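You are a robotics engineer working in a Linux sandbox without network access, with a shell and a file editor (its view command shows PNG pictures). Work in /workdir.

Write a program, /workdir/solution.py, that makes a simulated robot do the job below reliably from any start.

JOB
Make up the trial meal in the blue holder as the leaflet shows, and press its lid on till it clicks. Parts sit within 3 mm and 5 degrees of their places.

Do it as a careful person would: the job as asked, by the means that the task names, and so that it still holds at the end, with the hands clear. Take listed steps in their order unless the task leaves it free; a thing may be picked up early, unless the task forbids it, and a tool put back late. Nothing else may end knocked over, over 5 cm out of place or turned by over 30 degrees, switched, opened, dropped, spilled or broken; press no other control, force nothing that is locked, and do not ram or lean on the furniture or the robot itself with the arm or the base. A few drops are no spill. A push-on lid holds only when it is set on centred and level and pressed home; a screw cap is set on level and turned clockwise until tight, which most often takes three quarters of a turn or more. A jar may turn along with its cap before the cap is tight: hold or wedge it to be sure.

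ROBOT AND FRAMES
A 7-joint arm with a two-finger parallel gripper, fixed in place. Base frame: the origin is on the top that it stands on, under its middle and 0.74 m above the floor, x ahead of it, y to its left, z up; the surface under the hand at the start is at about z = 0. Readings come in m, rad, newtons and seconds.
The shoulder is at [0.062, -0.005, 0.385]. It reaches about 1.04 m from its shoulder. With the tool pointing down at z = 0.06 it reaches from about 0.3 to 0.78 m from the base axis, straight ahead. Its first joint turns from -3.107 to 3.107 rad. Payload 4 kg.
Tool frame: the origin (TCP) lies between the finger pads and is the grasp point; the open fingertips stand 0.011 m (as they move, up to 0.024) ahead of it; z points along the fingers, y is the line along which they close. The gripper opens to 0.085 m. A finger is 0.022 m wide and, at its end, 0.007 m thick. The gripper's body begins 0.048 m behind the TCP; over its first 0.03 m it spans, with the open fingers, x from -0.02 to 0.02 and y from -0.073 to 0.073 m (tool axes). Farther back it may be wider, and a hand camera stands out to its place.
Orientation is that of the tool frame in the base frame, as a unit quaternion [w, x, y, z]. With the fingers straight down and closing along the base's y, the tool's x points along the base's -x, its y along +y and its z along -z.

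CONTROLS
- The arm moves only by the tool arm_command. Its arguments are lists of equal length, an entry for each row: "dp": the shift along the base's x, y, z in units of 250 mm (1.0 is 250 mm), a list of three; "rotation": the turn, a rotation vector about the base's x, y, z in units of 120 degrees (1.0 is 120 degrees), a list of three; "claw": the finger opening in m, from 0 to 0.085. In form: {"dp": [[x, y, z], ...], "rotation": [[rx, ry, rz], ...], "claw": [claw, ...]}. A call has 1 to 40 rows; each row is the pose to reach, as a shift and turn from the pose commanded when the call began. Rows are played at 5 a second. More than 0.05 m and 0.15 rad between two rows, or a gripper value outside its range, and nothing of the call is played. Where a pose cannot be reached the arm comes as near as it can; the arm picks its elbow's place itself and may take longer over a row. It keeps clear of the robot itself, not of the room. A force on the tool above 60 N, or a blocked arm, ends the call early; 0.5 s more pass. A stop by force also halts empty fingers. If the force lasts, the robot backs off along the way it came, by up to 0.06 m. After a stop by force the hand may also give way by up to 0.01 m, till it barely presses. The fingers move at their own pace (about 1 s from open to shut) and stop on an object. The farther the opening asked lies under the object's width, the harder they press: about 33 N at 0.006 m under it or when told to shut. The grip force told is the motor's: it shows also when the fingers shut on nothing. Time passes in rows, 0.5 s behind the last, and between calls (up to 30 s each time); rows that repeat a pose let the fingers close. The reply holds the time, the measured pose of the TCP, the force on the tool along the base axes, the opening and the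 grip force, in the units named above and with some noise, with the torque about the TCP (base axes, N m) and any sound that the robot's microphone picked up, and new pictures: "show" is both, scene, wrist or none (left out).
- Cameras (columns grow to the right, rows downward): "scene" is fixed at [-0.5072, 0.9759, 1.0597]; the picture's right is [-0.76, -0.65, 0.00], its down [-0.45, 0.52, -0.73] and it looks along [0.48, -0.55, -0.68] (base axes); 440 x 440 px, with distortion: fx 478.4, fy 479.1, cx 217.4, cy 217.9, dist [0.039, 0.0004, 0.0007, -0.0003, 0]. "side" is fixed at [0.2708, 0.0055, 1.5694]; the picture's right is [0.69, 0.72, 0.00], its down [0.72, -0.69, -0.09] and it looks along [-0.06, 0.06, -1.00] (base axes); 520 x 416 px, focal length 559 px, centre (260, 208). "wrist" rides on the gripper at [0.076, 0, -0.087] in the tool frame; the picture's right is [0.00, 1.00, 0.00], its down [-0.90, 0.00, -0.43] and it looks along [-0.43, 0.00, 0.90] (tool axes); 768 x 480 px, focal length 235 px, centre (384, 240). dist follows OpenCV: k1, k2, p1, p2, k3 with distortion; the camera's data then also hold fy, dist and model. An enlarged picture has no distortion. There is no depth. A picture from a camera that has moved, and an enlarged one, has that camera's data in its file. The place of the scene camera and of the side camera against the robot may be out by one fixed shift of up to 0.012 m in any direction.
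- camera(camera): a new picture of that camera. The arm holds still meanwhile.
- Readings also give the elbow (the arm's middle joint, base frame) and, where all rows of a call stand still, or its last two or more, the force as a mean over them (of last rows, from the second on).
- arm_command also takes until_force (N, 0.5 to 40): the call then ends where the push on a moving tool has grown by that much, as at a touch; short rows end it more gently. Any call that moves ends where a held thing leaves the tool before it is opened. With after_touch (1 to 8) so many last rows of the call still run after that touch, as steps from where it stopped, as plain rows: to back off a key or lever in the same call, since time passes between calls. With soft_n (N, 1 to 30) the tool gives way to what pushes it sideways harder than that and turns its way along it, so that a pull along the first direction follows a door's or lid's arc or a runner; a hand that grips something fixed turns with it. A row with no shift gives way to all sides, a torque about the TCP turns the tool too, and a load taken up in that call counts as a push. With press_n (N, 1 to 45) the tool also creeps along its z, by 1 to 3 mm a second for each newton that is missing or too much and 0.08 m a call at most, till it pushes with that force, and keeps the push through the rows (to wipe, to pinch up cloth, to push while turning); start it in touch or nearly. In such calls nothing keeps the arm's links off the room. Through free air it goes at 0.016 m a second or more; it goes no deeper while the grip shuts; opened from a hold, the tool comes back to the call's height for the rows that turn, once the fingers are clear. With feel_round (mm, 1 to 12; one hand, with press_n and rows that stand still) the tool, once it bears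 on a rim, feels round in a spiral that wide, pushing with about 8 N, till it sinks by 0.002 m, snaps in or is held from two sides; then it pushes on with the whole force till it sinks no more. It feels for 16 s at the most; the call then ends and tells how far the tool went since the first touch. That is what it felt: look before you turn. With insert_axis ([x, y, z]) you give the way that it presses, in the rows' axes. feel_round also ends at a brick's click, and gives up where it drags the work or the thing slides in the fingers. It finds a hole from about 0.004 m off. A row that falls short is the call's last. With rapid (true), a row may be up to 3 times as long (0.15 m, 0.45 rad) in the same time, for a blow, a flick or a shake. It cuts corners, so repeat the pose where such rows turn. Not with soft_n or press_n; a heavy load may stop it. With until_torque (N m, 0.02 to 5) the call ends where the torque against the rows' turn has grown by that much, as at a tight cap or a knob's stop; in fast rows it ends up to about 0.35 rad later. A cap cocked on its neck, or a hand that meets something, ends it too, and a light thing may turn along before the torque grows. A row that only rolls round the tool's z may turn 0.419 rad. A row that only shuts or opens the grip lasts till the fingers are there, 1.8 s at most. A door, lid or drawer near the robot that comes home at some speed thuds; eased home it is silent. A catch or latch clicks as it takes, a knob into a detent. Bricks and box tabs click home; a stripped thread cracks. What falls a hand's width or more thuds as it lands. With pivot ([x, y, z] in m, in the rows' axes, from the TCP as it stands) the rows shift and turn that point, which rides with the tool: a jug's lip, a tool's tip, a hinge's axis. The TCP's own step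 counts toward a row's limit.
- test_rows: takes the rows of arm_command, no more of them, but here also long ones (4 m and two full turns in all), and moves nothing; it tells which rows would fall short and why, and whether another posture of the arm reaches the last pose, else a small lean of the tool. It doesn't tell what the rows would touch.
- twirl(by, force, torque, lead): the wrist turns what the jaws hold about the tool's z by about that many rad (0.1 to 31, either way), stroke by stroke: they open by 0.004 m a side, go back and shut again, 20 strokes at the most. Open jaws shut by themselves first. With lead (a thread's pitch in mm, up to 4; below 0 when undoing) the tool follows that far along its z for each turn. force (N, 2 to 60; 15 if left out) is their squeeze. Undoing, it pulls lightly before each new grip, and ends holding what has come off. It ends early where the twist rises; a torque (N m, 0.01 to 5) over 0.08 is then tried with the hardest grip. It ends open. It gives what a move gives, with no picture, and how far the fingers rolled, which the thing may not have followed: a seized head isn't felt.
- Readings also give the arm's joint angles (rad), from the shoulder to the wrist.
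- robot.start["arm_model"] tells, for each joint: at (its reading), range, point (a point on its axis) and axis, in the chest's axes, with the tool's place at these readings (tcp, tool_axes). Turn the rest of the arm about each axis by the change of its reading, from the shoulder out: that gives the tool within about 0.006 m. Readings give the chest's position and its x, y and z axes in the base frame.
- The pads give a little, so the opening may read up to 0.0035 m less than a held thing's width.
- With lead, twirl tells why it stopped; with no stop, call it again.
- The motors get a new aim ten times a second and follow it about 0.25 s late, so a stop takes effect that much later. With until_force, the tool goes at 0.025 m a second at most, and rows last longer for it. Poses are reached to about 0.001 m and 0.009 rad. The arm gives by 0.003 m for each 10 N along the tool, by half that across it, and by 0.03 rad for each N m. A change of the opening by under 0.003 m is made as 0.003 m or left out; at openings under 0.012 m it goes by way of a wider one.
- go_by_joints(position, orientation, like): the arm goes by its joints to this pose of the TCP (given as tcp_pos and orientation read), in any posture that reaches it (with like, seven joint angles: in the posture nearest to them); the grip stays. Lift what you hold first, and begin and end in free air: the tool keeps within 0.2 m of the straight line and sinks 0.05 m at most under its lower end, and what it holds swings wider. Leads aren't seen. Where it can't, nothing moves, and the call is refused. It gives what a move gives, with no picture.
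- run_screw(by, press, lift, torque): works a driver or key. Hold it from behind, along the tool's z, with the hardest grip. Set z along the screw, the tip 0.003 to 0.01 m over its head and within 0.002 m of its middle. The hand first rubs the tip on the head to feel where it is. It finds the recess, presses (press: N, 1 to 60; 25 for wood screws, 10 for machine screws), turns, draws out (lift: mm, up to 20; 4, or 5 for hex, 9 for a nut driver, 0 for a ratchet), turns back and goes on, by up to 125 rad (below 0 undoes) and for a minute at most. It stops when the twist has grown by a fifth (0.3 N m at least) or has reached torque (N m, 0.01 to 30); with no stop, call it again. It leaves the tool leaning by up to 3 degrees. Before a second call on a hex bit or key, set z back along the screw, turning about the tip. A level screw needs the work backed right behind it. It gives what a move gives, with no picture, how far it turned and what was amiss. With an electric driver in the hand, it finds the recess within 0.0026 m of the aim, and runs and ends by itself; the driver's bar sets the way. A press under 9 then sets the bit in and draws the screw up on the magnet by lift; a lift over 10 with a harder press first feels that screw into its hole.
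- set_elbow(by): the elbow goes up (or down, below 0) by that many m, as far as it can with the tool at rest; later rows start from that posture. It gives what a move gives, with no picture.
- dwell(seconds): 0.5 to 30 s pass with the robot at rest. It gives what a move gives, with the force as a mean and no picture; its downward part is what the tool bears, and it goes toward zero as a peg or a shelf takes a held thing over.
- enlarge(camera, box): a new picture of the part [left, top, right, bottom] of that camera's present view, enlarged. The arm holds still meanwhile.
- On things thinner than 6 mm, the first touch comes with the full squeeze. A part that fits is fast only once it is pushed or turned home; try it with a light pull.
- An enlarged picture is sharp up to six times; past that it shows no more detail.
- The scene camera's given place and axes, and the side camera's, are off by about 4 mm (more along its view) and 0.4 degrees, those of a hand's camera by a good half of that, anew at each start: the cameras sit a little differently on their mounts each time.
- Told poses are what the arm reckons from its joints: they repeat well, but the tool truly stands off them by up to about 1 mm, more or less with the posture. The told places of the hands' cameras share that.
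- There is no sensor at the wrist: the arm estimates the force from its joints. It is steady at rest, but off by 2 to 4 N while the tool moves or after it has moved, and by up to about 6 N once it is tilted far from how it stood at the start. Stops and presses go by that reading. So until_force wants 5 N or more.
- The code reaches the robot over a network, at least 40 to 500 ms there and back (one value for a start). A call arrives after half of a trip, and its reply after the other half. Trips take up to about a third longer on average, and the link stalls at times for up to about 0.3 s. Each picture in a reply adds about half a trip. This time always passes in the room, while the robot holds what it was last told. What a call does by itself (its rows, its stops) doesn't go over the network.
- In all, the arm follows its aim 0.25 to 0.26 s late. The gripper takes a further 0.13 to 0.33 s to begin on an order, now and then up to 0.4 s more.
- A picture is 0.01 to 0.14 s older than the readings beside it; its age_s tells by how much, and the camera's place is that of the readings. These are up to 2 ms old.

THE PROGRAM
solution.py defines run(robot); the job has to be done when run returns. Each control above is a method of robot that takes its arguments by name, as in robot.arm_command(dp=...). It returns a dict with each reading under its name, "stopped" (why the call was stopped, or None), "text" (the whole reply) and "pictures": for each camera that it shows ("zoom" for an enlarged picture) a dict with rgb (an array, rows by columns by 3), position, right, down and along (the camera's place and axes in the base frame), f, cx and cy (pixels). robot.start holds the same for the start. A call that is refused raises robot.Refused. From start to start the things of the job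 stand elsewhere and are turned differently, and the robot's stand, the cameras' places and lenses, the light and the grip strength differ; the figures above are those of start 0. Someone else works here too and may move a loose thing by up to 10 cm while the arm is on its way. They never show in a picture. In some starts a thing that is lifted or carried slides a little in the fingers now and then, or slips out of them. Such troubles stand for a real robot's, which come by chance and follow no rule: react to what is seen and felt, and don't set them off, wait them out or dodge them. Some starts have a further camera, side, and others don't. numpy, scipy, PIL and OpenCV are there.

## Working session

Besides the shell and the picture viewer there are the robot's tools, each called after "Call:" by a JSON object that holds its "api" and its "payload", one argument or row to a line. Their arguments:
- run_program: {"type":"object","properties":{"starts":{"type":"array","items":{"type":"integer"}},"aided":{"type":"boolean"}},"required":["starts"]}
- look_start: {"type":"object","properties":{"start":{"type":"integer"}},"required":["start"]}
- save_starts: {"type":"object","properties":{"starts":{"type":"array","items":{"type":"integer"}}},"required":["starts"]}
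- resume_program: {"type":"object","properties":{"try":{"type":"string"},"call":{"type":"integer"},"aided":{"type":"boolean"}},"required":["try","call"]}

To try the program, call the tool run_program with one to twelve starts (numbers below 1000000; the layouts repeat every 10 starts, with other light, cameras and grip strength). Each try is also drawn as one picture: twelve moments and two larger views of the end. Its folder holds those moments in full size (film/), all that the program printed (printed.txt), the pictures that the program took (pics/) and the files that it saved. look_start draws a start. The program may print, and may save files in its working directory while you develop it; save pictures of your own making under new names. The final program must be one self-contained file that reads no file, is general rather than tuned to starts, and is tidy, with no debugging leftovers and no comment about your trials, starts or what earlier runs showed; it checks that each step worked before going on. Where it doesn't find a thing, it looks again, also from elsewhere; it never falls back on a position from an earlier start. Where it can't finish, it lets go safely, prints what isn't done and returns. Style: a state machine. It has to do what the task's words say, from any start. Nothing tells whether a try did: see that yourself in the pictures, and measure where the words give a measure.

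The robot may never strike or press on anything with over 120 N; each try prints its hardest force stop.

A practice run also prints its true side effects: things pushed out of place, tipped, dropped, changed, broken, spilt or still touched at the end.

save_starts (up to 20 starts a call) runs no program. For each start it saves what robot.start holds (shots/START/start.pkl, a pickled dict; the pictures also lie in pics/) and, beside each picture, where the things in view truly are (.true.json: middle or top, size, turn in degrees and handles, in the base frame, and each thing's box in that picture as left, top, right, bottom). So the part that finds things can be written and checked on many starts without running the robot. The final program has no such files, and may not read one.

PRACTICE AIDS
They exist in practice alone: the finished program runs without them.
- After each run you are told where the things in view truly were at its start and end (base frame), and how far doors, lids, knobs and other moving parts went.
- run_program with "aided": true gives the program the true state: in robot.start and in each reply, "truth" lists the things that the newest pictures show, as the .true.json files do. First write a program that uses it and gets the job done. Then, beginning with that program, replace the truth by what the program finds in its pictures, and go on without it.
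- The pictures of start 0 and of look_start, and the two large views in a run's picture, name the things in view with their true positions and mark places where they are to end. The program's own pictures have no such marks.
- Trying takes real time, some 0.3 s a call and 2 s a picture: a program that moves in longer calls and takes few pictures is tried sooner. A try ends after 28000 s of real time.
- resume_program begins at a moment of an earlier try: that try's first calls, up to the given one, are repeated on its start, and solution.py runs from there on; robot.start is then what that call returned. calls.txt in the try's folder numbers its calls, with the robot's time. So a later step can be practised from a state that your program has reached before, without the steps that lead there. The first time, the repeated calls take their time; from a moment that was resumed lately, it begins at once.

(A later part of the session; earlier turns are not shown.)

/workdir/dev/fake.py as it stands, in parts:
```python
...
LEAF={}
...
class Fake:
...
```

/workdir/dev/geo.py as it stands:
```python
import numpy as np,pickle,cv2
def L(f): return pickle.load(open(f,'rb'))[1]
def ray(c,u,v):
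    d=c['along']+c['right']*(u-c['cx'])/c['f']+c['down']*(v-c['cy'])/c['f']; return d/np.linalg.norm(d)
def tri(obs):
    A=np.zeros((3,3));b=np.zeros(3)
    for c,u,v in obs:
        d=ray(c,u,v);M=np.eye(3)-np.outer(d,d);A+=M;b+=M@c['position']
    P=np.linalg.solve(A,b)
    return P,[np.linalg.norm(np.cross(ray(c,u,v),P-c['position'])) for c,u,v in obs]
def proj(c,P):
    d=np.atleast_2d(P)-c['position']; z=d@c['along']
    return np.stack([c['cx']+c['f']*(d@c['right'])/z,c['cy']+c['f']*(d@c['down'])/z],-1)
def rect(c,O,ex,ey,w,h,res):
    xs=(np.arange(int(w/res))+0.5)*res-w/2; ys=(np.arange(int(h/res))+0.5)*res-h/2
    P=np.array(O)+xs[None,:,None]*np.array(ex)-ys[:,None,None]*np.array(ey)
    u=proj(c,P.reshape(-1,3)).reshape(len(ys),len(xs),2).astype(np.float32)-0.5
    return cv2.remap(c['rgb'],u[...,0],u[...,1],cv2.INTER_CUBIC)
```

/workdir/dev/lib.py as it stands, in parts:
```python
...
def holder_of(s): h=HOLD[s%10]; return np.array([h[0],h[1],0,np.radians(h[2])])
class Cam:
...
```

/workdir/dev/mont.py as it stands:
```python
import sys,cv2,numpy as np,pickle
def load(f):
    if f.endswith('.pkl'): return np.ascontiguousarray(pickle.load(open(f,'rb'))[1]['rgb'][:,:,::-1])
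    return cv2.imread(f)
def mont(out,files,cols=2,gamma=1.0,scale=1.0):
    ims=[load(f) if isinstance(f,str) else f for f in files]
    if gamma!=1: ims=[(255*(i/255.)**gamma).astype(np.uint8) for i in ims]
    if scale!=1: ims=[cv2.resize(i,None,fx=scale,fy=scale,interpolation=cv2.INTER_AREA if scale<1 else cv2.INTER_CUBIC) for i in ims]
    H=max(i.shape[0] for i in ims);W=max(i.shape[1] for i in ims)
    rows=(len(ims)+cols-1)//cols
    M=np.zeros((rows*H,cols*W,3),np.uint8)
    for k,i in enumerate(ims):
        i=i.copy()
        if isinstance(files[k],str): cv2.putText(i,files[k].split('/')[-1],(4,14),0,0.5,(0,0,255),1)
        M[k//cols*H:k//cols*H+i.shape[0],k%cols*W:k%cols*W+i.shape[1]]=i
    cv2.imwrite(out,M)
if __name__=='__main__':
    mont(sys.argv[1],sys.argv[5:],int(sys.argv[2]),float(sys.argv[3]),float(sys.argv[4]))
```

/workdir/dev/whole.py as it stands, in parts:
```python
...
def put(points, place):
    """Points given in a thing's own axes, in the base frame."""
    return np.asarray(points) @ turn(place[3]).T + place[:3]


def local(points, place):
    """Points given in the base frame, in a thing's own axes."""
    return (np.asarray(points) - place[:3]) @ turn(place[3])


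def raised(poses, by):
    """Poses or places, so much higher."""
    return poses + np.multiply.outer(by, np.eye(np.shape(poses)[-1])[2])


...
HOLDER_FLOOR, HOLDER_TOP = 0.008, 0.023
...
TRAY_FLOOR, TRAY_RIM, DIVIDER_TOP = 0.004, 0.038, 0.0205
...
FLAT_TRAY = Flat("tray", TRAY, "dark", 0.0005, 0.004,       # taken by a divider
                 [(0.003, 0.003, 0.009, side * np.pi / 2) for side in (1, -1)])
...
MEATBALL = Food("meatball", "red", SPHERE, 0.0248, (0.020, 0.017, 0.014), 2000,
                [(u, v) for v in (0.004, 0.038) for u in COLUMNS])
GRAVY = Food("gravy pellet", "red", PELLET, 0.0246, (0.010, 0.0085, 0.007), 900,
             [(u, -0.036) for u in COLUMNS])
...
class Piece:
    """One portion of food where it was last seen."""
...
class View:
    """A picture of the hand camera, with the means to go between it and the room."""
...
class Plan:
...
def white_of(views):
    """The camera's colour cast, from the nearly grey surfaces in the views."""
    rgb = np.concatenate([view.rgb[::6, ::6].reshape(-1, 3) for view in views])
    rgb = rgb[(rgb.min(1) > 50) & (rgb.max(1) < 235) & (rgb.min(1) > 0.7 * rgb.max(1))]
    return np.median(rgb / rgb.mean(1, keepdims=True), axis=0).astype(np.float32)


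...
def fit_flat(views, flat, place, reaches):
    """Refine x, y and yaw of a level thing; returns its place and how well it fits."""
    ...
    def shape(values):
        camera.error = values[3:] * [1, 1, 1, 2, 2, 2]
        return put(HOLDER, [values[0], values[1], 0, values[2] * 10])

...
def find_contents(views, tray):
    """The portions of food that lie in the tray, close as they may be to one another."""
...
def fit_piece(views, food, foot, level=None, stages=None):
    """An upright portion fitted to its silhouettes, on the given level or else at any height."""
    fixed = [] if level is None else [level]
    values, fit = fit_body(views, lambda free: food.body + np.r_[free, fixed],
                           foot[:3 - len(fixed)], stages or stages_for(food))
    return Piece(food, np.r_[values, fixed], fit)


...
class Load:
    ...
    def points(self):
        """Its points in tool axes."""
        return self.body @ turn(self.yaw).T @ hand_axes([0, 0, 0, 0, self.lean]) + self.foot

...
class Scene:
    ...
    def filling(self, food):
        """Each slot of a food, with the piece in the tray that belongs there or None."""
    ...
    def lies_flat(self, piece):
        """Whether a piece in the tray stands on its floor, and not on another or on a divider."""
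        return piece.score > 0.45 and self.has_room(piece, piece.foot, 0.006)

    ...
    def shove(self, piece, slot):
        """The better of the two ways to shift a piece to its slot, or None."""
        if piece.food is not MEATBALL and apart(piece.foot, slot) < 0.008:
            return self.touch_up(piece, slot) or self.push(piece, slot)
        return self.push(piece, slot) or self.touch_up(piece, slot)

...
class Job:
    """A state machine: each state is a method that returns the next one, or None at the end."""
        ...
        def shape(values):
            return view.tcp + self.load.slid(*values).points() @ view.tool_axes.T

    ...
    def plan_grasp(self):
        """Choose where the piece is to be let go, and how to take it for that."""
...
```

Call:
{"api": "run_program", "payload": {
  "starts": [59,60,61,62,63,64]
}}

```text
start 59: the program ran to its end; ended at 1339 s after 714 calls; force stops 0; side effects: none; picture: runs/032_start59/film.png
truly, at the start (base frame, m): four-part tray middle [0.583, 0.169, 0.019], turned 134.0 degrees; frozen meatball middle [0.323, 0.288, 0.015], turned 148.0 degrees; frozen meatball middle [0.815, 0.319, 0.015], turned -123.0 degrees; frozen meatball middle [0.358, 0.19, 0.015], turned -64.0 degrees; frozen meatball middle [0.651, 0.271, 0.025], turned 128.0 degrees; frozen meatball middle [0.544, 0.372, 0.015], turned -83.0 degrees; frozen meatball middle [0.721, 0.228, 0.025], turned 137.0 degrees; gravy pellet middle [0.008, -0.362, 0.01], turned 80.0 degrees; gravy pellet middle [0.334, -0.333, 0.01], turned -104.0 degrees; gravy pellet middle [0.045, -0.243, 0.02], turned -10.0 degrees; rice portion middle [0.24, -0.457, 0.012], turned 137.0 degrees; rice portion middle [0.072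, -0.16, 0.022], turned -71.0 degrees; pea portion middle [0.123, -0.335, 0.021], turned -46.0 degrees; pea portion middle [0.167, -0.306, 0.021], turned -137.0 degrees; pea portion middle [0.125, -0.421, 0.011], turned -138.0 degrees; clear lid middle [0.261, -0.171, 0.013], turned -45.0 degrees
truly, at the end (base frame, m): four-part tray middle [0.382, 0.042, 0.027], turned -135.0 degrees; frozen meatball middle [0.42, 0.027, 0.027], turned 63.0 degrees; frozen meatball middle [0.442, 0.098, 0.027], turned -103.0 degrees; frozen meatball middle [0.467, 0.074, 0.027], turned -118.0 degrees; frozen meatball middle [0.444, 0.051, 0.027], turned 63.0 degrees; frozen meatball middle [0.419, 0.074, 0.027], turned -90.0 degrees; frozen meatball middle [0.397, 0.051, 0.027], turned 135.0 degrees; gravy pellet middle [0.341, 0.023, 0.022], turned 126.0 degrees; gravy pellet middle [0.39, 0.102, 0.022], turned -90.0 degrees; gravy pellet middle [0.414, 0.125, 0.022], turned 55.0 degrees; rice portion middle [0.24, -0.457, 0.012], turned 137.0 degrees; rice portion middle [0.48, -0.056, 0.012], turned 19.0 degrees; pea portion middle [0.123, -0.335, 0.021], turned -46.0 degrees; pea portion middle [0.167, -0.306, 0.021], turned -137.0 degrees; pea portion middle [0.125, -0.421, 0.011], turned -138.0 degrees; clear lid middle [0.261, -0.171, 0.013], turned -45.0 degrees
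place_food: stopped in row 8: the held thing left the tool; the commanded pose is now the measured one
place_food: stopped in row 22: the held thing left the tool; the commanded pose is now the measured one
place_food: its place in the tray is taken
place_food: its place in the tray is taken
place_food: its place in the tray is taken
place_food: its place in the tray is taken
place_food: its place in the tray is taken
place_food: its place in the tray is taken
place_food: its place in the tray is taken
place_food: its place in the tray is taken
place_food: its place in the tray is taken
place_food: its place in the tray is taken
place_food: its place in the tray is taken
place_food: its place in the tray is taken
place_food: its place in the tray is taken
place_food: its place in the tray is taken
place_food: its place in the tray is taken
place_food: its place in the tray is taken
place_food: its place in the tray is taken
place_food: its place in the tray is taken
Not done: a gravy pellet lies 62.3 mm off; a rice portion is missing; a rice portion is missing; a pea portion is missing; a pea portion is missing; a pea portion is missing; the lid is not on.

start 60: the program ran to its end; ended at 875 s after 457 calls; force stops 0; side effects: none; picture: runs/032_start60/film.png
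truly, at the start (base frame, m): four-part tray middle [0.199, 0.423, 0.019], turned 1.0 degrees; frozen meatball middle [0.106, 0.678, 0.025], turned 57.0 degrees; frozen meatball middle [0.127, 0.619, 0.025], turned 115.0 degrees; frozen meatball middle [0.354, 0.442, 0.015], turned -57.0 degrees; frozen meatball middle [0.418, 0.423, 0.015], turned 11.0 degrees; frozen meatball middle [0.011, 0.453, 0.015], turned 4.0 degrees; frozen meatball middle [0.508, 0.543, 0.015], turned -48.0 degrees; gravy pellet middle [0.472, -0.136, 0.01], turned -159.0 degrees; gravy pellet middle [0.43, -0.189, 0.01], turned -180.0 degrees; gravy pellet middle [0.313, -0.138, 0.02], turned 14.0 degrees; rice portion middle [0.342, -0.268, 0.02], turned -29.0 degrees; rice portion middle [0.057, -0.2, 0.012], turned -4.0 degrees; pea portion middle [0.174, -0.313, 0.011], turned 148.0 degrees; pea portion middle [0.456, -0.242, 0.011], turned -39.0 degrees; pea portion middle [0.222, -0.198, 0.021], turned 122.0 degrees; clear lid middle [0.3, -0.02, 0.013], turned 0.0 degrees
truly, at the end (base frame, m): four-part tray middle [0.241, 0.2, 0.027], turned -90.0 degrees; frozen meatball middle [0.244, 0.216, 0.027], turned 9.0 degrees; frozen meatball middle [0.279, 0.25, 0.027], turned 30.0 degrees; frozen meatball middle [0.278, 0.282, 0.027], turned -109.0 degrees; frozen meatball middle [0.245, 0.249, 0.027], turned 40.0 degrees; frozen meatball middle [0.278, 0.217, 0.027], turned -86.0 degrees; frozen meatball middle [0.245, 0.282, 0.027], turned -4.0 degrees; gravy pellet middle [0.205, 0.248, 0.021], turned -143.0 degrees; gravy pellet middle [0.204, 0.217, 0.021], turned -167.0 degrees; gravy pellet middle [0.204, 0.284, 0.021], turned 44.0 degrees; rice portion middle [0.268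, 0.169, 0.024], turned 41.0 degrees; rice portion middle [0.214, 0.169, 0.024], turned 100.0 degrees; pea portion middle [0.277, 0.121, 0.023], turned -42.0 degrees; pea portion middle [0.24, 0.119, 0.023], turned 69.0 degrees; pea portion middle [0.204, 0.118, 0.023], turned -109.0 degrees; clear lid middle [0.241, 0.2, 0.052], turned 90.0 degrees
The meal is made up and closed.

start 61: the program ran to its end; ended at 897 s after 482 calls; force stops 0; side effects: none; picture: runs/032_start61/film.png
truly, at the start (base frame, m): four-part tray middle [0.499, 0.113, 0.019], turned 131.0 degrees; frozen meatball middle [0.518, 0.391, 0.015], turned 164.0 degrees; frozen meatball middle [0.632, 0.415, 0.015], turned -58.0 degrees; frozen meatball middle [0.436, -0.095, 0.015], turned 149.0 degrees; frozen meatball middle [0.345, 0.327, 0.015], turned -50.0 degrees; frozen meatball middle [0.655, 0.18, 0.025], turned -169.0 degrees; frozen meatball middle [0.738, 0.276, 0.015], turned 110.0 degrees; gravy pellet middle [0.222, -0.364, 0.01], turned -102.0 degrees; gravy pellet middle [-0.03, -0.325, 0.02], turned 156.0 degrees; gravy pellet middle [0.078, -0.385, 0.02], turned -144.0 degrees; rice portion middle [0.089, -0.509, 0.012], turned -91.0 degrees; rice portion middle [0.014, -0.243, 0.022], turned -68.0 degrees; pea portion middle [0.162, -0.474, 0.011], turned -19.0 degrees; pea portion middle [-0.121, -0.205, 0.011], turned -177.0 degrees; pea portion middle [-0.096, -0.3, 0.011], turned -17.0 degrees; clear lid middle [0.162, -0.205, 0.013], turned -45.0 degrees
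truly, at the end (base frame, m): four-part tray middle [0.311, -0.028, 0.027], turned -135.0 degrees; frozen meatball middle [0.395, 0.003, 0.027], turned 98.0 degrees; frozen meatball middle [0.325, -0.019, 0.027], turned 35.0 degrees; frozen meatball middle [0.348, -0.043, 0.027], turned 120.0 degrees; frozen meatball middle [0.372, -0.02, 0.027], turned -143.0 degrees; frozen meatball middle [0.348, 0.004, 0.027], turned -165.0 degrees; frozen meatball middle [0.372, 0.027, 0.027], turned 121.0 degrees; gravy pellet middle [0.32, 0.033, 0.021], turned -72.0 degrees; gravy pellet middle [0.344, 0.055, 0.021], turned -146.0 degrees; gravy pellet middle [0.296, 0.009, 0.021], turned -83.0 degrees; rice portion middle [0.308, -0.069, 0.024], turned -61.0 degrees; rice portion middle [0.269, -0.03, 0.024], turned 5.0 degrees; pea portion middle [0.254, -0.084, 0.023], turned 81.0 degrees; pea portion middle [0.228, -0.058, 0.023], turned -12.0 degrees; pea portion middle [0.279, -0.11, 0.023], turned 147.0 degrees; clear lid middle [0.311, -0.028, 0.052], turned 45.0 degrees
fetch_food: a meatball is not where it was
fetch_food: stopped in row 6: the held thing left the tool; the commanded pose is now the measured one
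The meal is made up and closed.

start 62: the program ran to its end; ended at 1412 s after 640 calls; force stops 0; side effects: none; picture: runs/032_start62/film.png
truly, at the start (base frame, m): four-part tray middle [0.286, 0.446, 0.019], turned 178.0 degrees; frozen meatball middle [0.232, 0.649, 0.025], turned 173.0 degrees; frozen meatball middle [0.016, 0.365, 0.015], turned 79.0 degrees; frozen meatball middle [0.292, 0.761, 0.015], turned 179.0 degrees; frozen meatball middle [0.385, 0.564, 0.025], turned -144.0 degrees; frozen meatball middle [0.069, 0.685, 0.015], turned -170.0 degrees; frozen meatball middle [0.098, 0.362, 0.015], turned -135.0 degrees; gravy pellet middle [0.391, -0.15, 0.02], turned 131.0 degrees; gravy pellet middle [0.242, -0.145, 0.02], turned 177.0 degrees; gravy pellet middle [0.49, -0.171, 0.01], turned 18.0 degrees; rice portion middle [0.39, -0.252, 0.022], turned -135.0 degrees; rice portion middle [0.182, -0.162, 0.022], turned -23.0 degrees; pea portion middle [0.206, -0.347, 0.011], turned 173.0 degrees; pea portion middle [0.066, -0.181, 0.011], turned 144.0 degrees; pea portion middle [0.25, -0.289, 0.011], turned 35.0 degrees; clear lid middle [0.292, -0.039, 0.013], turned -3.0 degrees
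truly, at the end (base frame, m): four-part tray middle [0.241, 0.199, 0.027], turned -90.0 degrees; frozen meatball middle [0.279, 0.249, 0.027], turned 104.0 degrees; frozen meatball middle [0.279, 0.214, 0.026], turned -9.0 degrees; frozen meatball middle [0.245, 0.281, 0.027], turned -164.0 degrees; frozen meatball middle [0.245, 0.248, 0.027], turned -145.0 degrees; frozen meatball middle [0.245, 0.215, 0.027], turned 148.0 degrees; frozen meatball middle [0.279, 0.281, 0.027], turned 145.0 degrees; gravy pellet middle [0.204, 0.214, 0.021], turned 155.0 degrees; gravy pellet middle [0.205, 0.281, 0.021], turned -134.0 degrees; gravy pellet middle [0.204, 0.247, 0.021], turned 46.0 degrees; rice portion middle [0.268, 0.168, 0.024], turned -105.0 degrees; rice portion middle [0.214, 0.168, 0.024], turned 22.0 degrees; pea portion middle [0.278, 0.12, 0.023], turned 15.0 degrees; pea portion middle [0.205, 0.117, 0.023], turned -35.0 degrees; pea portion middle [0.242, 0.118, 0.023], turned 153.0 degrees; clear lid middle [0.241, 0.199, 0.052], turned 90.0 degrees
place_food: stopped in row 5: the held thing left the tool; the commanded pose is now the measured one
fetch_food: stopped in row 6: the held thing left the tool; the commanded pose is now the measured one
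fetch_food: the fingers did not shut on a pea portion
place_food: stopped in row 14: the held thing left the tool; the commanded pose is now the measured one
press_lid: stopped in row 6: the held thing left the tool; the commanded pose is now the measured one
The meal is made up and closed.

start 63: the program ran to its end; ended at 2332 s after 1102 calls; force stops 0; side effects: none; picture: runs/032_start63/film.png
truly, at the start (base frame, m): four-part tray middle [0.314, 0.426, 0.019], turned -178.0 degrees; frozen meatball middle [0.362, 0.616, 0.025], turned -109.0 degrees; frozen meatball middle [0.328, 0.565, 0.025], turned 165.0 degrees; frozen meatball middle [0.164, 0.724, 0.015], turned 70.0 degrees; frozen meatball middle [0.383, 0.554, 0.025], turned -142.0 degrees; frozen meatball middle [0.537, 0.52, 0.015], turned 56.0 degrees; frozen meatball middle [0.273, 0.711, 0.015], turned -142.0 degrees; gravy pellet middle [0.164, -0.224, 0.02], turned 167.0 degrees; gravy pellet middle [0.408, -0.165, 0.01], turned -128.0 degrees; gravy pellet middle [0.46, -0.281, 0.01], turned -118.0 degrees; rice portion middle [0.233, -0.158, 0.022], turned -144.0 degrees; rice portion middle [0.052, -0.25, 0.022], turned 5.0 degrees; pea portion middle [0.18, -0.308, 0.016], turned -177.0 degrees; pea portion middle [0.364, 0.157, 0.011], turned 157.0 degrees; pea portion middle [0.236, 0.238, 0.019], turned 0.0 degrees; clear lid middle [0.305, -0.032, 0.013], turned -1.0 degrees
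truly, at the end (base frame, m): four-part tray middle [0.306, -0.031, 0.019], turned 179.0 degrees; frozen meatball middle [0.355, -0.035, 0.019], turned 157.0 degrees; frozen meatball middle [0.322, -0.069, 0.019], turned 46.0 degrees; frozen meatball middle [0.388, -0.036, 0.019], turned -23.0 degrees; frozen meatball middle [0.389, -0.071, 0.019], turned 61.0 degrees; frozen meatball middle [0.321, -0.036, 0.019], turned -82.0 degrees; frozen meatball middle [0.358, -0.067, 0.018], turned 43.0 degrees; gravy pellet middle [0.389, 0.004, 0.013], turned 151.0 degrees; gravy pellet middle [0.322, 0.006, 0.013], turned 170.0 degrees; gravy pellet middle [0.355, 0.005, 0.013], turned -165.0 degrees; rice portion middle [0.275, -0.003, 0.016], turned -176.0 degrees; rice portion middle [0.276, -0.057, 0.016], turned 20.0 degrees; pea portion middle [0.225, 0.007, 0.015], turned -125.0 degrees; pea portion middle [0.225, -0.065, 0.015], turned 126.0 degrees; pea portion middle [0.226, -0.031, 0.015], turned -94.0 degrees; clear lid middle [0.306, -0.031, 0.044], turned -1.0 degrees
fetch_tray: stopped in row 6: the held thing left the tool; the commanded pose is now the measured one
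place_food: stopped in row 7: the held thing left the tool; the commanded pose is now the measured one
fetch_food: a meatball is not where it was
press_lid: the lid does not click
inspect: the tray does not sit in the holder
inspect: the tray does not sit in the holder
inspect: the tray does not sit in the holder
inspect: the tray does not sit in the holder
inspect: the tray does not sit in the holder
inspect: the tray does not sit in the holder
inspect: the tray does not sit in the holder
inspect: the tray does not sit in the holder
inspect: the tray does not sit in the holder
inspect: the tray does not sit in the holder
inspect: the tray does not sit in the holder
inspect: the tray does not sit in the holder
inspect: the tray does not sit in the holder
inspect: the tray does not sit in the holder
inspect: the tray does not sit in the holder
inspect: the tray does not sit in the holder
Not done: a meatball lies 3.6 mm off; the lid is not on.

start 64: the program ran to its end; ended at 850 s after 450 calls; force stops 0; side effects: none; picture: runs/032_start64/film.png
truly, at the start (base frame, m): four-part tray middle [0.327, 0.353, 0.019], turned -177.0 degrees; frozen meatball middle [0.079, 0.238, 0.015], turned -180.0 degrees; frozen meatball middle [-0.002, 0.465, 0.015], turned 32.0 degrees; frozen meatball middle [0.342, 0.703, 0.015], turned 86.0 degrees; frozen meatball middle [0.455, 0.595, 0.015], turned 158.0 degrees; frozen meatball middle [0.13, 0.362, 0.015], turned 72.0 degrees; frozen meatball middle [0.055, 0.509, 0.015], turned 114.0 degrees; gravy pellet middle [0.21, -0.288, 0.02], turned 18.0 degrees; gravy pellet middle [0.236, -0.379, 0.01], turned -77.0 degrees; gravy pellet middle [0.257, -0.271, 0.02], turned 89.0 degrees;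 rice portion middle [0.516, -0.226, 0.012], turned -51.0 degrees; rice portion middle [0.195, -0.212, 0.022], turned -124.0 degrees; pea portion middle [0.326, -0.371, 0.011], turned 70.0 degrees; pea portion middle [0.342, -0.264, 0.021], turned -51.0 degrees; pea portion middle [0.387, 0.051, 0.011], turned 107.0 degrees; clear lid middle [0.293, -0.075, 0.013], turned -6.0 degrees
truly, at the end (base frame, m): four-part tray middle [0.239, 0.15, 0.027], turned -90.0 degrees; frozen meatball middle [0.244, 0.167, 0.027], turned 136.0 degrees; frozen meatball middle [0.277, 0.199, 0.027], turned -60.0 degrees; frozen meatball middle [0.243, 0.233, 0.027], turned -62.0 degrees; frozen meatball middle [0.243, 0.2, 0.027], turned 158.0 degrees; frozen meatball middle [0.277, 0.233, 0.027], turned -12.0 degrees; frozen meatball middle [0.278, 0.166, 0.027], turned 25.0 degrees; gravy pellet middle [0.203, 0.233, 0.021], turned 98.0 degrees; gravy pellet middle [0.203, 0.199, 0.021], turned 12.0 degrees; gravy pellet middle [0.203, 0.167, 0.021], turned 166.0 degrees; rice portion middle [0.267, 0.12, 0.024], turned -36.0 degrees; rice portion middle [0.213, 0.12, 0.024], turned -48.0 degrees; pea portion middle [0.24, 0.071, 0.023], turned -171.0 degrees; pea portion middle [0.276, 0.071, 0.023], turned 90.0 degrees; pea portion middle [0.204, 0.069, 0.023], turned -179.0 degrees; clear lid middle [0.239, 0.15, 0.052], turned 90.0 degrees
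fetch_food: a meatball is not where it was
The meal is made up and closed.
```

```bash
cd /workdir/runs/032_start63; ls; ls pics | wc -l; ls pics | head -5; head -5 calls.txt | cut -c1-300; grep -n -i "click\|snap\|heard\|press_n" calls.txt | cut -c1-400 | head -20; cat printed.txt | head
```

```text
calls.txt
film
film.png
pics
printed.txt
solution.py
654
000_scene.json
000_scene.png
000_side.json
000_side.png
000_wrist.json
1 2.3 s arm_command
2 7.2 s arm_command
3 7.5 s enlarge
4 10.5 s arm_command
5 10.8 s enlarge
fetch_tray: stopped in row 6: the held thing left the tool; the commanded pose is now the measured one
place_food: stopped in row 7: the held thing left the tool; the commanded pose is now the measured one
fetch_food: a meatball is not where it was
press_lid: the lid does not click
inspect: the tray does not sit in the holder
inspect: the tray does not sit in the holder
inspect: the tray does not sit in the holder
inspect: the tray does not sit in the holder
inspect: the tray does not sit in the holder
inspect: the tray does not sit in the holder
```

View /workdir/runs/032_start63/film.png

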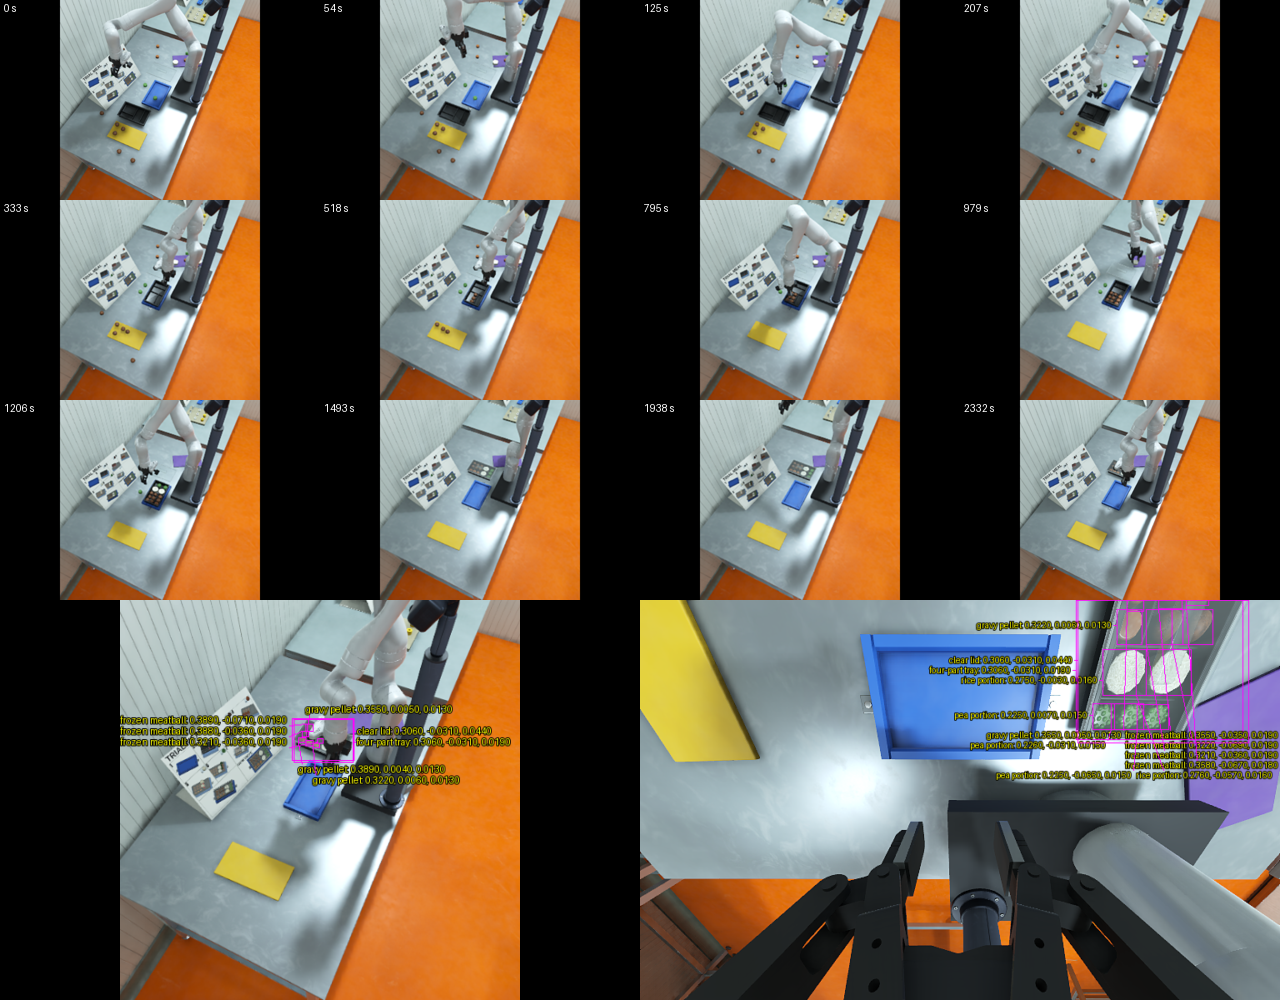

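```bash
cd /workdir/runs/032_start63; awk '$2>1300 && $2<1420' calls.txt | tr '\n' ';' | sed 's/ s arm_command//g'; ls pics | sed -n '340,346p'; ls film; cat pics/$(ls pics | grep json | tail -1) | head -c 600
```

```text
617 1302.4;618 1304.1;619 1306.1;620 1308.2;621 1325.4;622 1327.2;623 1328.2;624 1329.8;625 1331.5;626 1333.0;627 1334.1;628 1335.6;629 1336.7;630 1338.3;631 1339.3;632 1341.3;633 1343.8;634 1361.0;635 1362.9;636 1363.9;637 1365.5;638 1367.2;639 1368.7;640 1370.4;641 1372.8;642 1380.5;643 1382.3;644 1383.9;645 1387.9;646 1389.7;647 1391.2;648 1392.8;649 1397.8;650 1398.1 s enlarge;651 1401.1;652 1401.4 s enlarge;653 1404.2 s go_by_joints;654 1407.0;655 1407.4 s enlarge;656 1410.9 s go_by_joints;657 1413.7;658 1414.0 s enlarge;659 1418.2 s go_by_joints;464_zoom.png
475_zoom.json
475_zoom.png
477_zoom.json
477_zoom.png
480_zoom.json
480_zoom.png
00_0s.png
01_54s.png
02_125s.png
03_207s.png
04_333s.png
05_518s.png
06_795s.png
07_979s.png
08_1206s.png
09_1493s.png
10_1938s.png
11_2332s.png
{"position": [0.2422, 0.2009, 0.3182], "right": [0.0026, -1.0, 0.0035], "down": [-0.9019, -0.0008, 0.4318], "along": [-0.4318, -0.0042, -0.902], "f": 629.4, "cx": 385.3, "cy": 574.5, "age_s": 0.129}
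```

View /workdir/runs/032_start59/film.png

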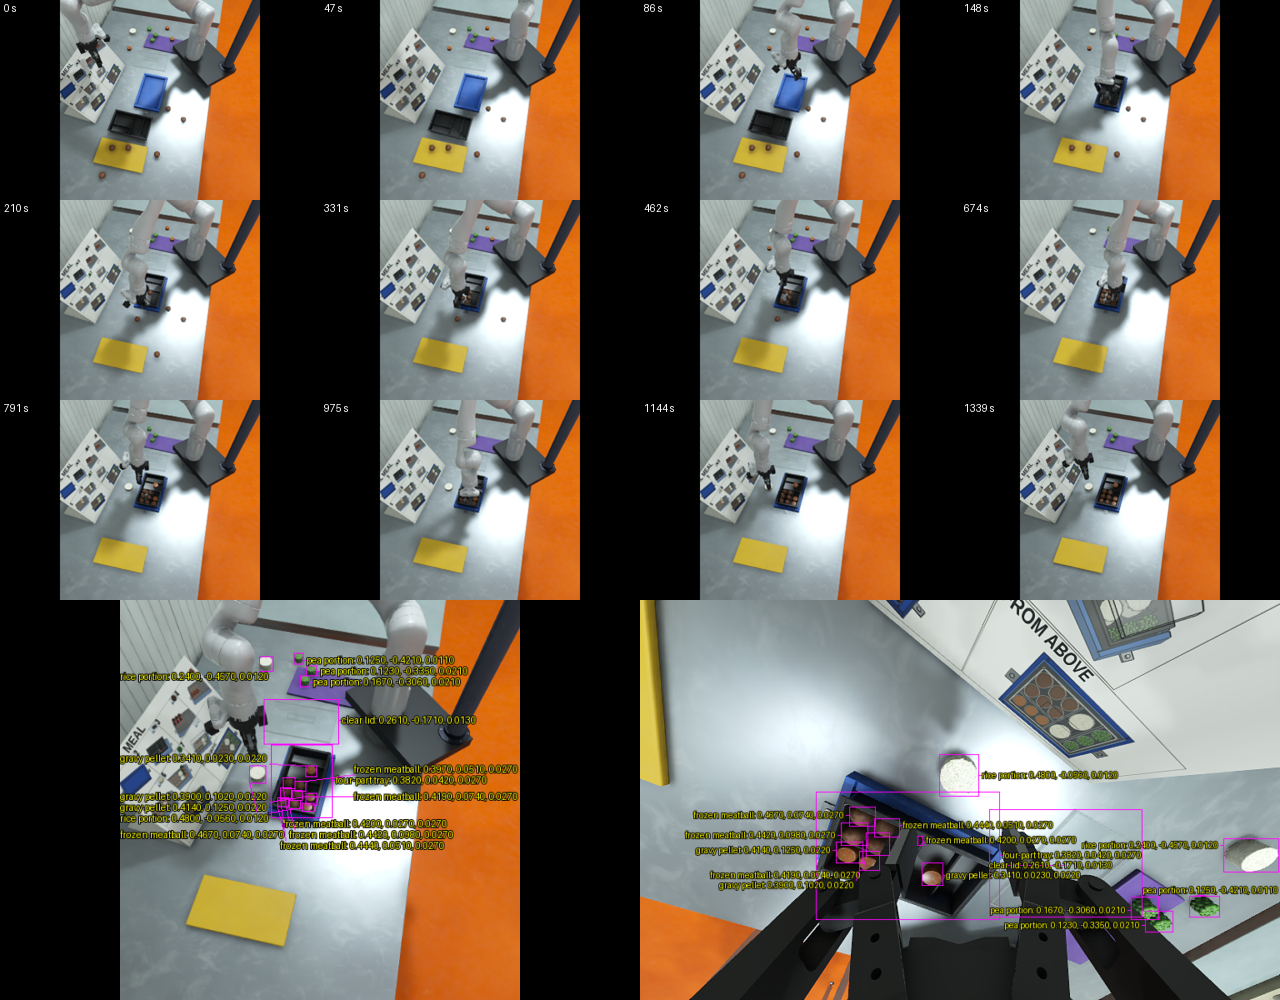

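```bash
cd /workdir/dev; awk '$2>1240 && $2<1310' ../runs/032_start63/calls.txt | tr '\n' ';' | sed 's/ s arm_command//g'; echo; awk '$2>600 && $2<800' ../runs/032_start59/calls.txt | tr '\n' ';' | sed 's/ s arm_command//g; s/ s enlarge/ PIC/g; s/ s go_by_joints/ J/g'; cat > t1.py <<'E'
from fake import *
r=Fake(9,0); j=Job(r); sc=j.scene; h=holder_of(9); sc.holder=h; sc.leaflet=LEAF[9]; sc.tray=raised(h,HOLDER_FLOOR); j.seated=True
class P: 
    cell=0.0025; u,v=np.arange(-.64,.64,cell),np.arange(-.48,.48,cell); points=put(np.stack(np.broadcast_arrays(u,v[:,None],0.0),-1),h)
W.plain_table=lambda p:np.ones(p.points.shape[:2],bool); sc.table=P
sc.inside=[Piece(MEATBALL,put((*s,TRAY_FLOOR),sc.tray)) for s in MEATBALL.slots]+[Piece(GRAVY,np.array([x,y,0.012])) for x,y in((0.39,0.102),(0.414,0.125),(0.341,0.023))]
print(local(sc.inside[-1].foot,sc.tray))
for slot,p in sc.filling(GRAVY): print(local(slot,sc.tray),local(p.foot,sc.tray))
j.slot,j.piece=sc.filling(GRAVY)[1]
print(sc.lies_flat(j.piece),sc.shove(j.piece,j.slot)); print(j.plan_grasp(),j.direct)
E
python3 t1.py 2>&1 | tail
```

```text
587 1242.8;588 1243.1 s enlarge;589 1246.4;590 1248.4;591 1250.2;592 1252.3;593 1254.8;594 1255.8;595 1257.3;596 1257.7 s enlarge;597 1260.2;598 1262.0;599 1263.8;600 1268.3;601 1268.6 s enlarge;602 1275.0;603 1275.3 s enlarge;604 1277.5;605 1277.9 s enlarge;606 1280.1;607 1284.1;608 1285.2;609 1286.8;610 1287.8;611 1289.4;612 1290.4;613 1290.7 s enlarge;614 1294.1;615 1296.2;616 1298.4;617 1302.4;618 1304.1;619 1306.1;620 1308.2;
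326 600.4;327 600.5 PIC;328 603.1 J;329 605.7;330 605.8 PIC;331 609.2 J;332 611.8;333 611.9 PIC;334 614.9 J;335 617.7;336 617.8 PIC;337 621.8 J;338 624.4;339 624.5 PIC;340 627.5;341 627.6 PIC;342 630.7;343 630.8 PIC;344 633.8 J;345 636.4;346 636.5 PIC;347 638.9;348 639.0 PIC;349 648.0;350 648.1 PIC;351 655.3;352 655.4 PIC;353 658.6;354 658.7 PIC;355 661.9;356 663.5;357 665.3;358 667.1;359 671.1;360 671.2 PIC;361 673.5;362 675.1;363 676.7;364 678.9;365 679.0 PIC;366 687.4;367 689.0;368 689.0 PIC;369 694.5;370 694.6 PIC;371 696.7;372 698.5;373 700.3;374 702.1;375 703.5;376 708.2;377 711.2;378 713.0;379 714.8;380 717.6;381 717.7 PIC;382 722.4;383 722.5 PIC;384 726.2;385 726.3 PIC;386 729.9;387 731.7;388 734.0;389 735.8;390 737.1;391 738.9;392 739.7;393 741.1;394 744.1;395 745.6;396 747.4;397 750.2;398 750.3 PIC;399 756.0;400 756.1 PIC;401 759.6;402 759.7 PIC;403 763.3;404 765.1;405 766.9;406 768.6;407 770.0;408 771.8;409 772.5;410 773.9;411 774.7;412 776.1;413 776.9;414 779.9;415 781.5;416 783.3;417 786.1;418 786.2 PIC;419 791.1;420 791.2 PIC;421 795.0;422 795.1 PIC;423 799.0;424 799.8;[ 0.043 -0.015  0.004]
[-0.082 -0.036  0.004] [-0.081 -0.036  0.004]
[-0.016 -0.036  0.004] [ 0.043 -0.015  0.004]
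[-0.049 -0.036  0.004] [-0.048 -0.036  0.004]
True None
(array([0.341, 0.023, 0.047, 0.785, 0.   ]), np.float64(0.037)) True
```

```bash
cd /workdir/dev; cat > t2.py <<'E'
from lib import *
ims=[]
for n in (350,365,381,383,385,398,400,402,418):
    im=cv2.resize(cv2.imread(f'/workdir/runs/032_start59/pics/{n:03d}_zoom.png'),(520,330)); cv2.putText(im,str(n),(5,25),0,0.9,(0,255,255),2); ims.append(im)
cv2.imwrite('/workdir/v/a.png',np.vstack([np.hstack(ims[i:i+3]) for i in (0,3,6)]))
E
python3 t2.py;  awk '$2>=800 && $2<900' ../runs/032_start59/calls.txt | tr '\n' ';' | sed 's/ s arm_command//g; s/ s enlarge/ PIC/g; s/ s go_by_joints/ J/g'
```

```text
425 801.1;426 802.9;427 804.7;428 806.5;429 807.9;430 809.7;431 812.7;432 814.3;433 816.1;434 818.9;435 819.0 PIC;436 823.9;437 824.0 PIC;438 827.4;439 827.5 PIC;440 830.2;441 832.0;442 833.6;443 835.4;444 836.8;445 838.5;446 841.5;447 843.1;448 844.9;449 847.7;450 847.8 PIC;451 853.4;452 853.5 PIC;453 857.2;454 857.3 PIC;455 860.1;456 861.9;457 864.0;458 865.8;459 867.2;460 868.9;461 871.9;462 873.5;463 875.3;464 878.1;465 878.2 PIC;466 884.2;467 884.2 PIC;468 887.5;469 887.6 PIC;470 891.0;471 892.8;472 894.6;473 896.4;474 897.8;475 899.5;[ WARN:0@0.444] global loadsave.cpp:275 findDecoder imread_('/workdir/runs/032_start59/pics/350_zoom.png'): can't open/read file: check file path/integrity
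Traceback (most recent call last):
  File "/workdir/dev/t2.py", line 4, in <module>
    im=cv2.resize(cv2.imread(f'/workdir/runs/032_start59/pics/{n:03d}_zoom.png'),(520,330)); cv2.putText(im,str(n),(5,25),0,0.9,(0,255,255),2); ims.append(im)
cv2.error: OpenCV(4.12.0) /io/opencv/modules/imgproc/src/resize.cpp:4208: error: (-215:Assertion failed) !ssize.empty() in function 'resize'
```

View /workdir/v/a.png

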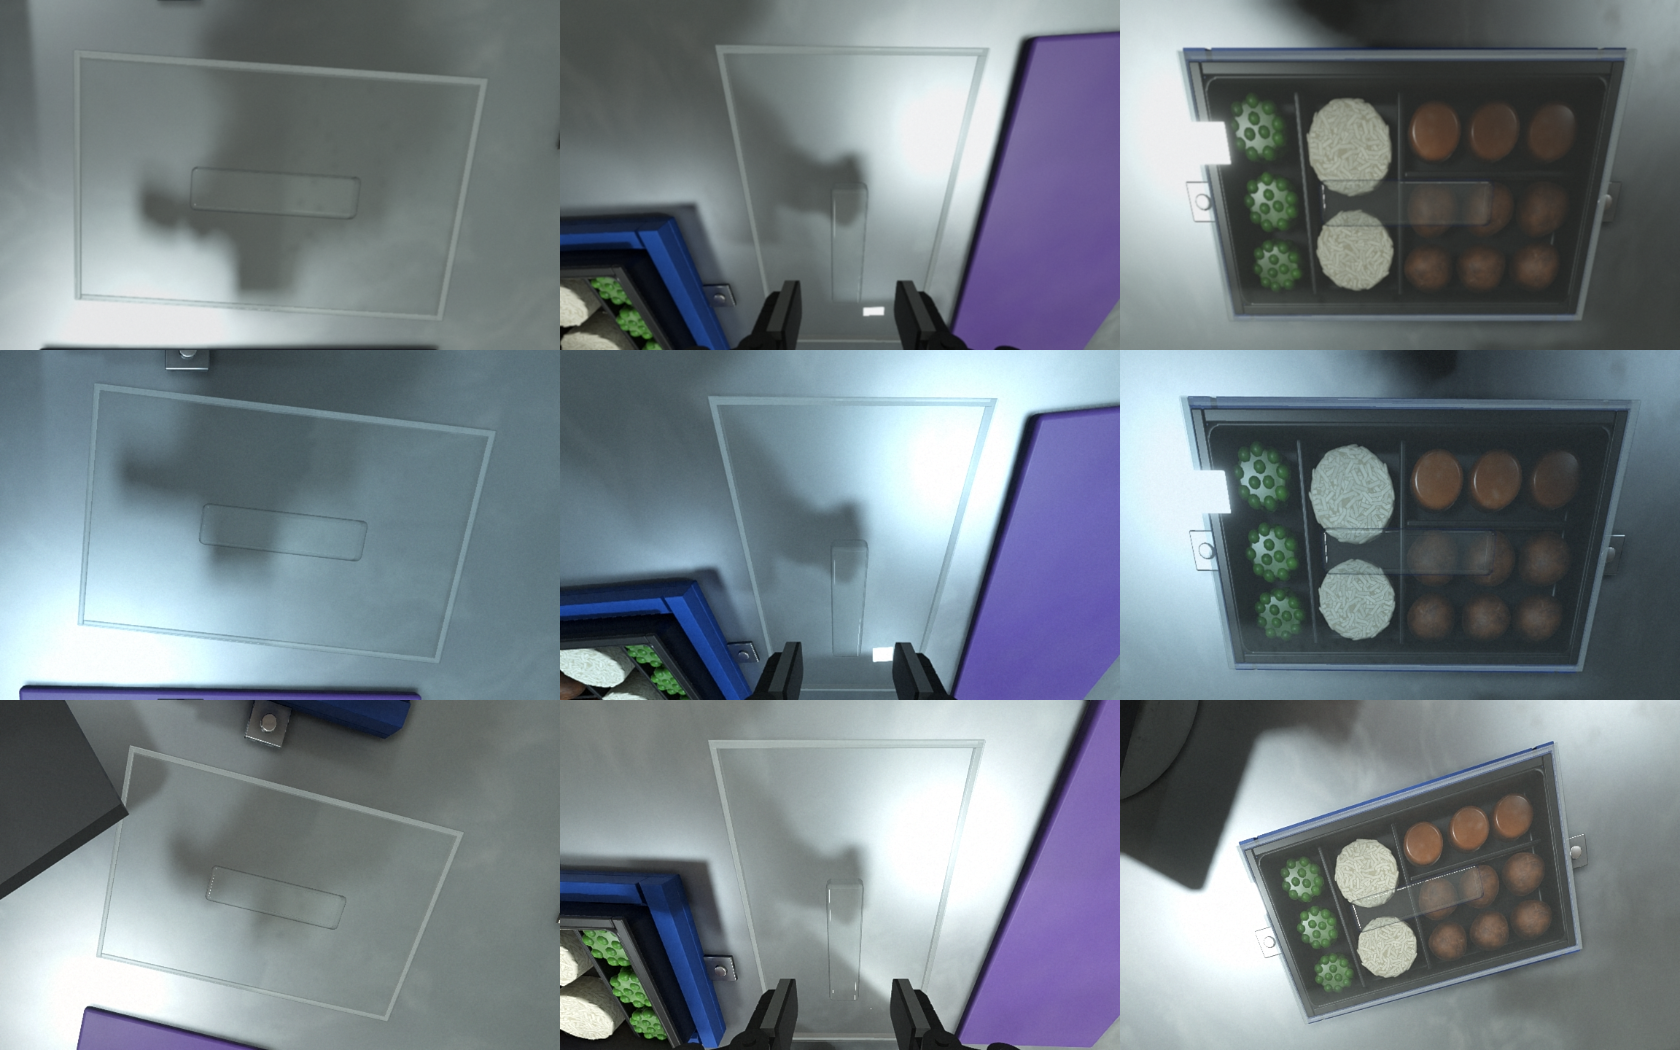

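```bash
cd /workdir/dev; ls ../runs/032_start59/pics | grep png | tr '\n' ' ' | sed 's/_zoom.png//g'; grep -c enlarge ../runs/032_start59/calls.txt; grep enlarge ../runs/032_start59/calls.txt | awk '{printf $1" "}'
```

```text
000_scene.png 000_side.png 000_wrist.png 007 011 014 016 020 024 028 031 035 037 041 044 048 052 054 059 062 075 079 081 091 097 101 103 115 121 123 125 138 140 143 145 147 150 154 156 158 162 164 166 169 171 182 187 190 192 201 206 222 225 227 229 231 240 245 258 270 286 302 304 306 319 324 328 330 338 344 355 357 360 369 371 373 377 380 383 386 388 390 393 396 398 400 402 408 414 417 419 431 433 435 449 451 453 469 472 474 487 489 491 503 505 507 519 521 523 534 536 538 550 561 578 580 582 599 602 604 615 617 619 638 640 642 660 662 664 680 682 684 700 703 705 718 720 722 740 742 744 762 764 766 141
5 8 10 12 15 18 21 23 26 28 31 33 36 39 41 44 47 57 60 62 70 75 78 80 90 95 97 99 110 112 114 116 118 121 124 126 128 131 133 135 137 139 149 154 156 158 166 171 186 188 190 192 194 202 207 219 230 245 260 262 264 276 281 284 286 294 299 310 312 314 323 325 327 330 333 336 339 341 343 346 348 350 352 354 360 365 368 370 381 383 385 398 400 402 418 420 422 435 437 439 450 452 454 465 467 469 480 482 484 495 506 522 524 526 543 545 547 558 560 562 580 582 584 602 604 606 621 623 625 641 643 645 658 660 662 679 681 683 701 703 705 
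```

```bash
cd /workdir/dev; cat >> lib.py <<'E'
def final_pics(run):
    """call number -> picture file, for a run of the final build"""
    calls=[int(l.split()[0]) for l in open(run+'/calls.txt') if 'enlarge' in l]
    return dict(zip(calls,sorted(glob.glob(run+'/pics/*_zoom.png'),key=lambda f:int(os.path.basename(f).split('_')[0]))))
def final_view(f,cam=None):
    p=json.load(open(f[:-4]+'.json')); p['rgb']=cv2.imread(f)[...,::-1]; return View(p,cam or Cam())
def sheet(run,calls,cols=3,size=(520,330)):
    P=final_pics(run); ims=[]
    for n in calls:
        im=cv2.resize(cv2.imread(P[n]),size); cv2.putText(im,str(n),(5,25),0,0.9,(0,255,255),2); ims.append(im)
    ims+=[ims[0]*0]*(-len(ims)%cols)
    cv2.imwrite('/workdir/v/a.png',np.vstack([np.hstack(ims[i:i+cols]) for i in range(0,len(ims),cols)]))
E
python3 -c "
from lib import *
sheet('/workdir/runs/032_start59',(299,310,350,352,354,365,381,398,418),size=(440,280))"
```

```text
(no output)
```

View /workdir/v/a.png

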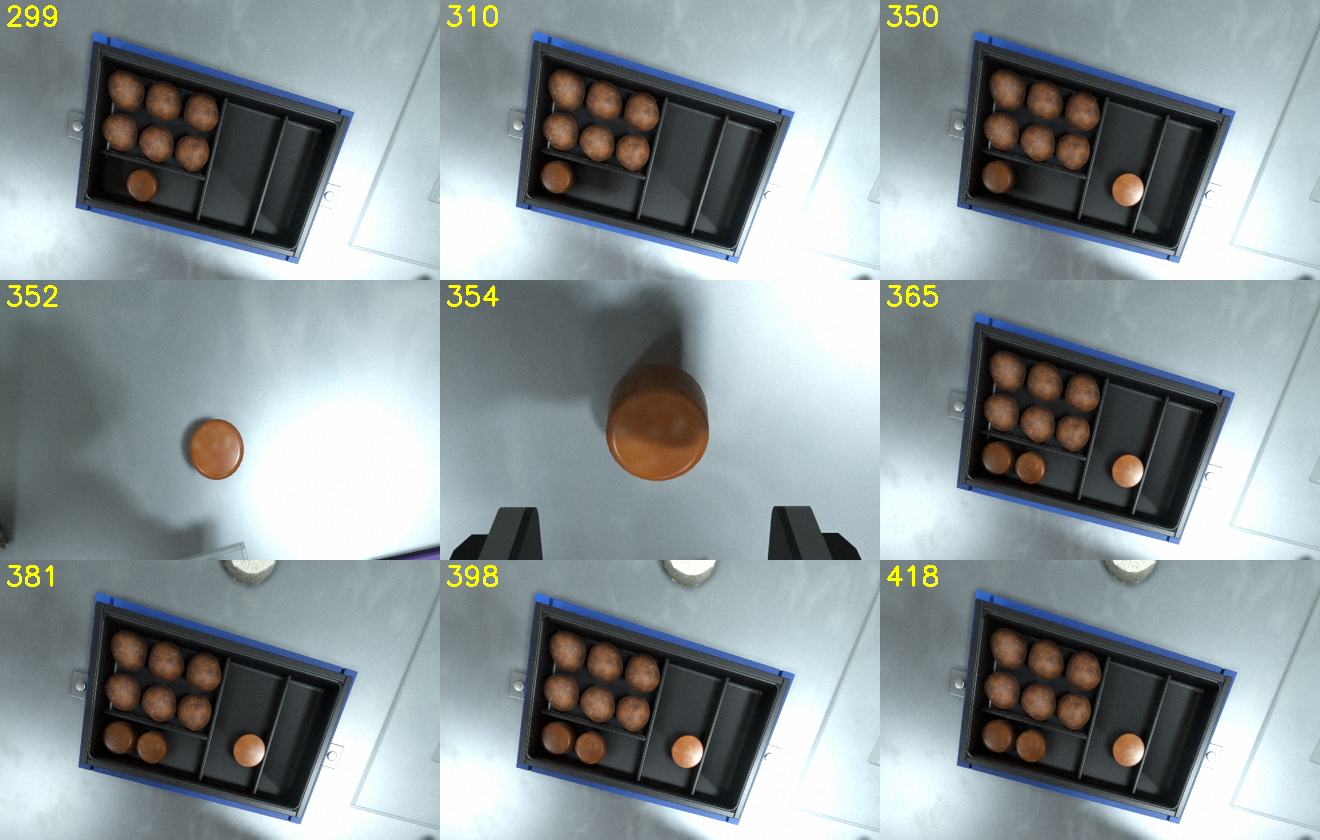

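```bash
cd /workdir; cp solution.py dev/final_032.py; cat > solution.py <<'E'
def run(robot):
    s = robot.start
    print({k: v for k, v in s.items() if k not in ("pictures", "arm_model", "text", "truth")})
    print(s["text"])
E
cd dev; cat > t3.py <<'E'
from fake import *
P=final_pics('/workdir/runs/032_start59'); v=final_view(P[350]); v.camera.white=white_of([final_view(P[k]) for k in list(P)[:11]])
r=Fake(9,0); j=Job(r); sc=j.scene; h=holder_of(9); sc.leaflet=LEAF[9]; j.seated=True
tray,fit=fit_flat([v],FLAT_TRAY,raised(h,HOLDER_FLOOR),(0.01,0.005,0.002)); sc.tray=tray; sc.holder=tray*[1,1,0,1]; print(tray,fit)
class Pl: 
    cell=0.0025; u,v=np.arange(-.64,.64,cell),np.arange(-.48,.48,cell); points=put(np.stack(np.broadcast_arrays(u,v[:,None],0.0),-1),h)
W.plain_table=lambda p:np.ones(p.points.shape[:2],bool); sc.table=Pl
sc.inside=find_contents([v],tray)
for piece in sc.inside:
    found = fit_piece([v], piece.food, piece.foot, tray[2] + TRAY_FLOOR, [('red', 0.005), ("colour", 0.0025)]); piece.foot, piece.score = found.foot, found.score
    print(piece.food.name,local(piece.foot,tray)*1000,piece.score)
j.slot,j.piece=sc.filling(GRAVY)[1]
print(sc.lies_flat(j.piece),sc.shove(j.piece,j.slot)); print(j.plan_grasp(),j.direct)
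E
python3 t3.py 2>&1 | tail -14
```

```text
meatball [-15.991   4.099   4.   ] 0.775
meatball [-83.2     4.981   4.   ] 0.8583333333333333
meatball [-82.88   38.575   4.   ] 0.875
meatball [-49.749  38.47    4.   ] 0.7583333333333333
meatball [-15.368  38.664   4.   ] 0.7083333333333334
gravy pellet [ 43.764 -16.472   4.   ] 0.9333333333333333
True None
Traceback (most recent call last):
  File "/workdir/dev/t3.py", line 13, in <module>
    print(sc.lies_flat(j.piece),sc.shove(j.piece,j.slot)); print(j.plan_grasp(),j.direct)
                                                                 ~~~~~~~~~~~~^^
  File "/workdir/dev/whole.py", line 1587, in plan_grasp
    raise Trouble(f"there is no room for the fingers at a {piece.food.name}")
whole.Trouble: there is no room for the fingers at a gravy pellet
```

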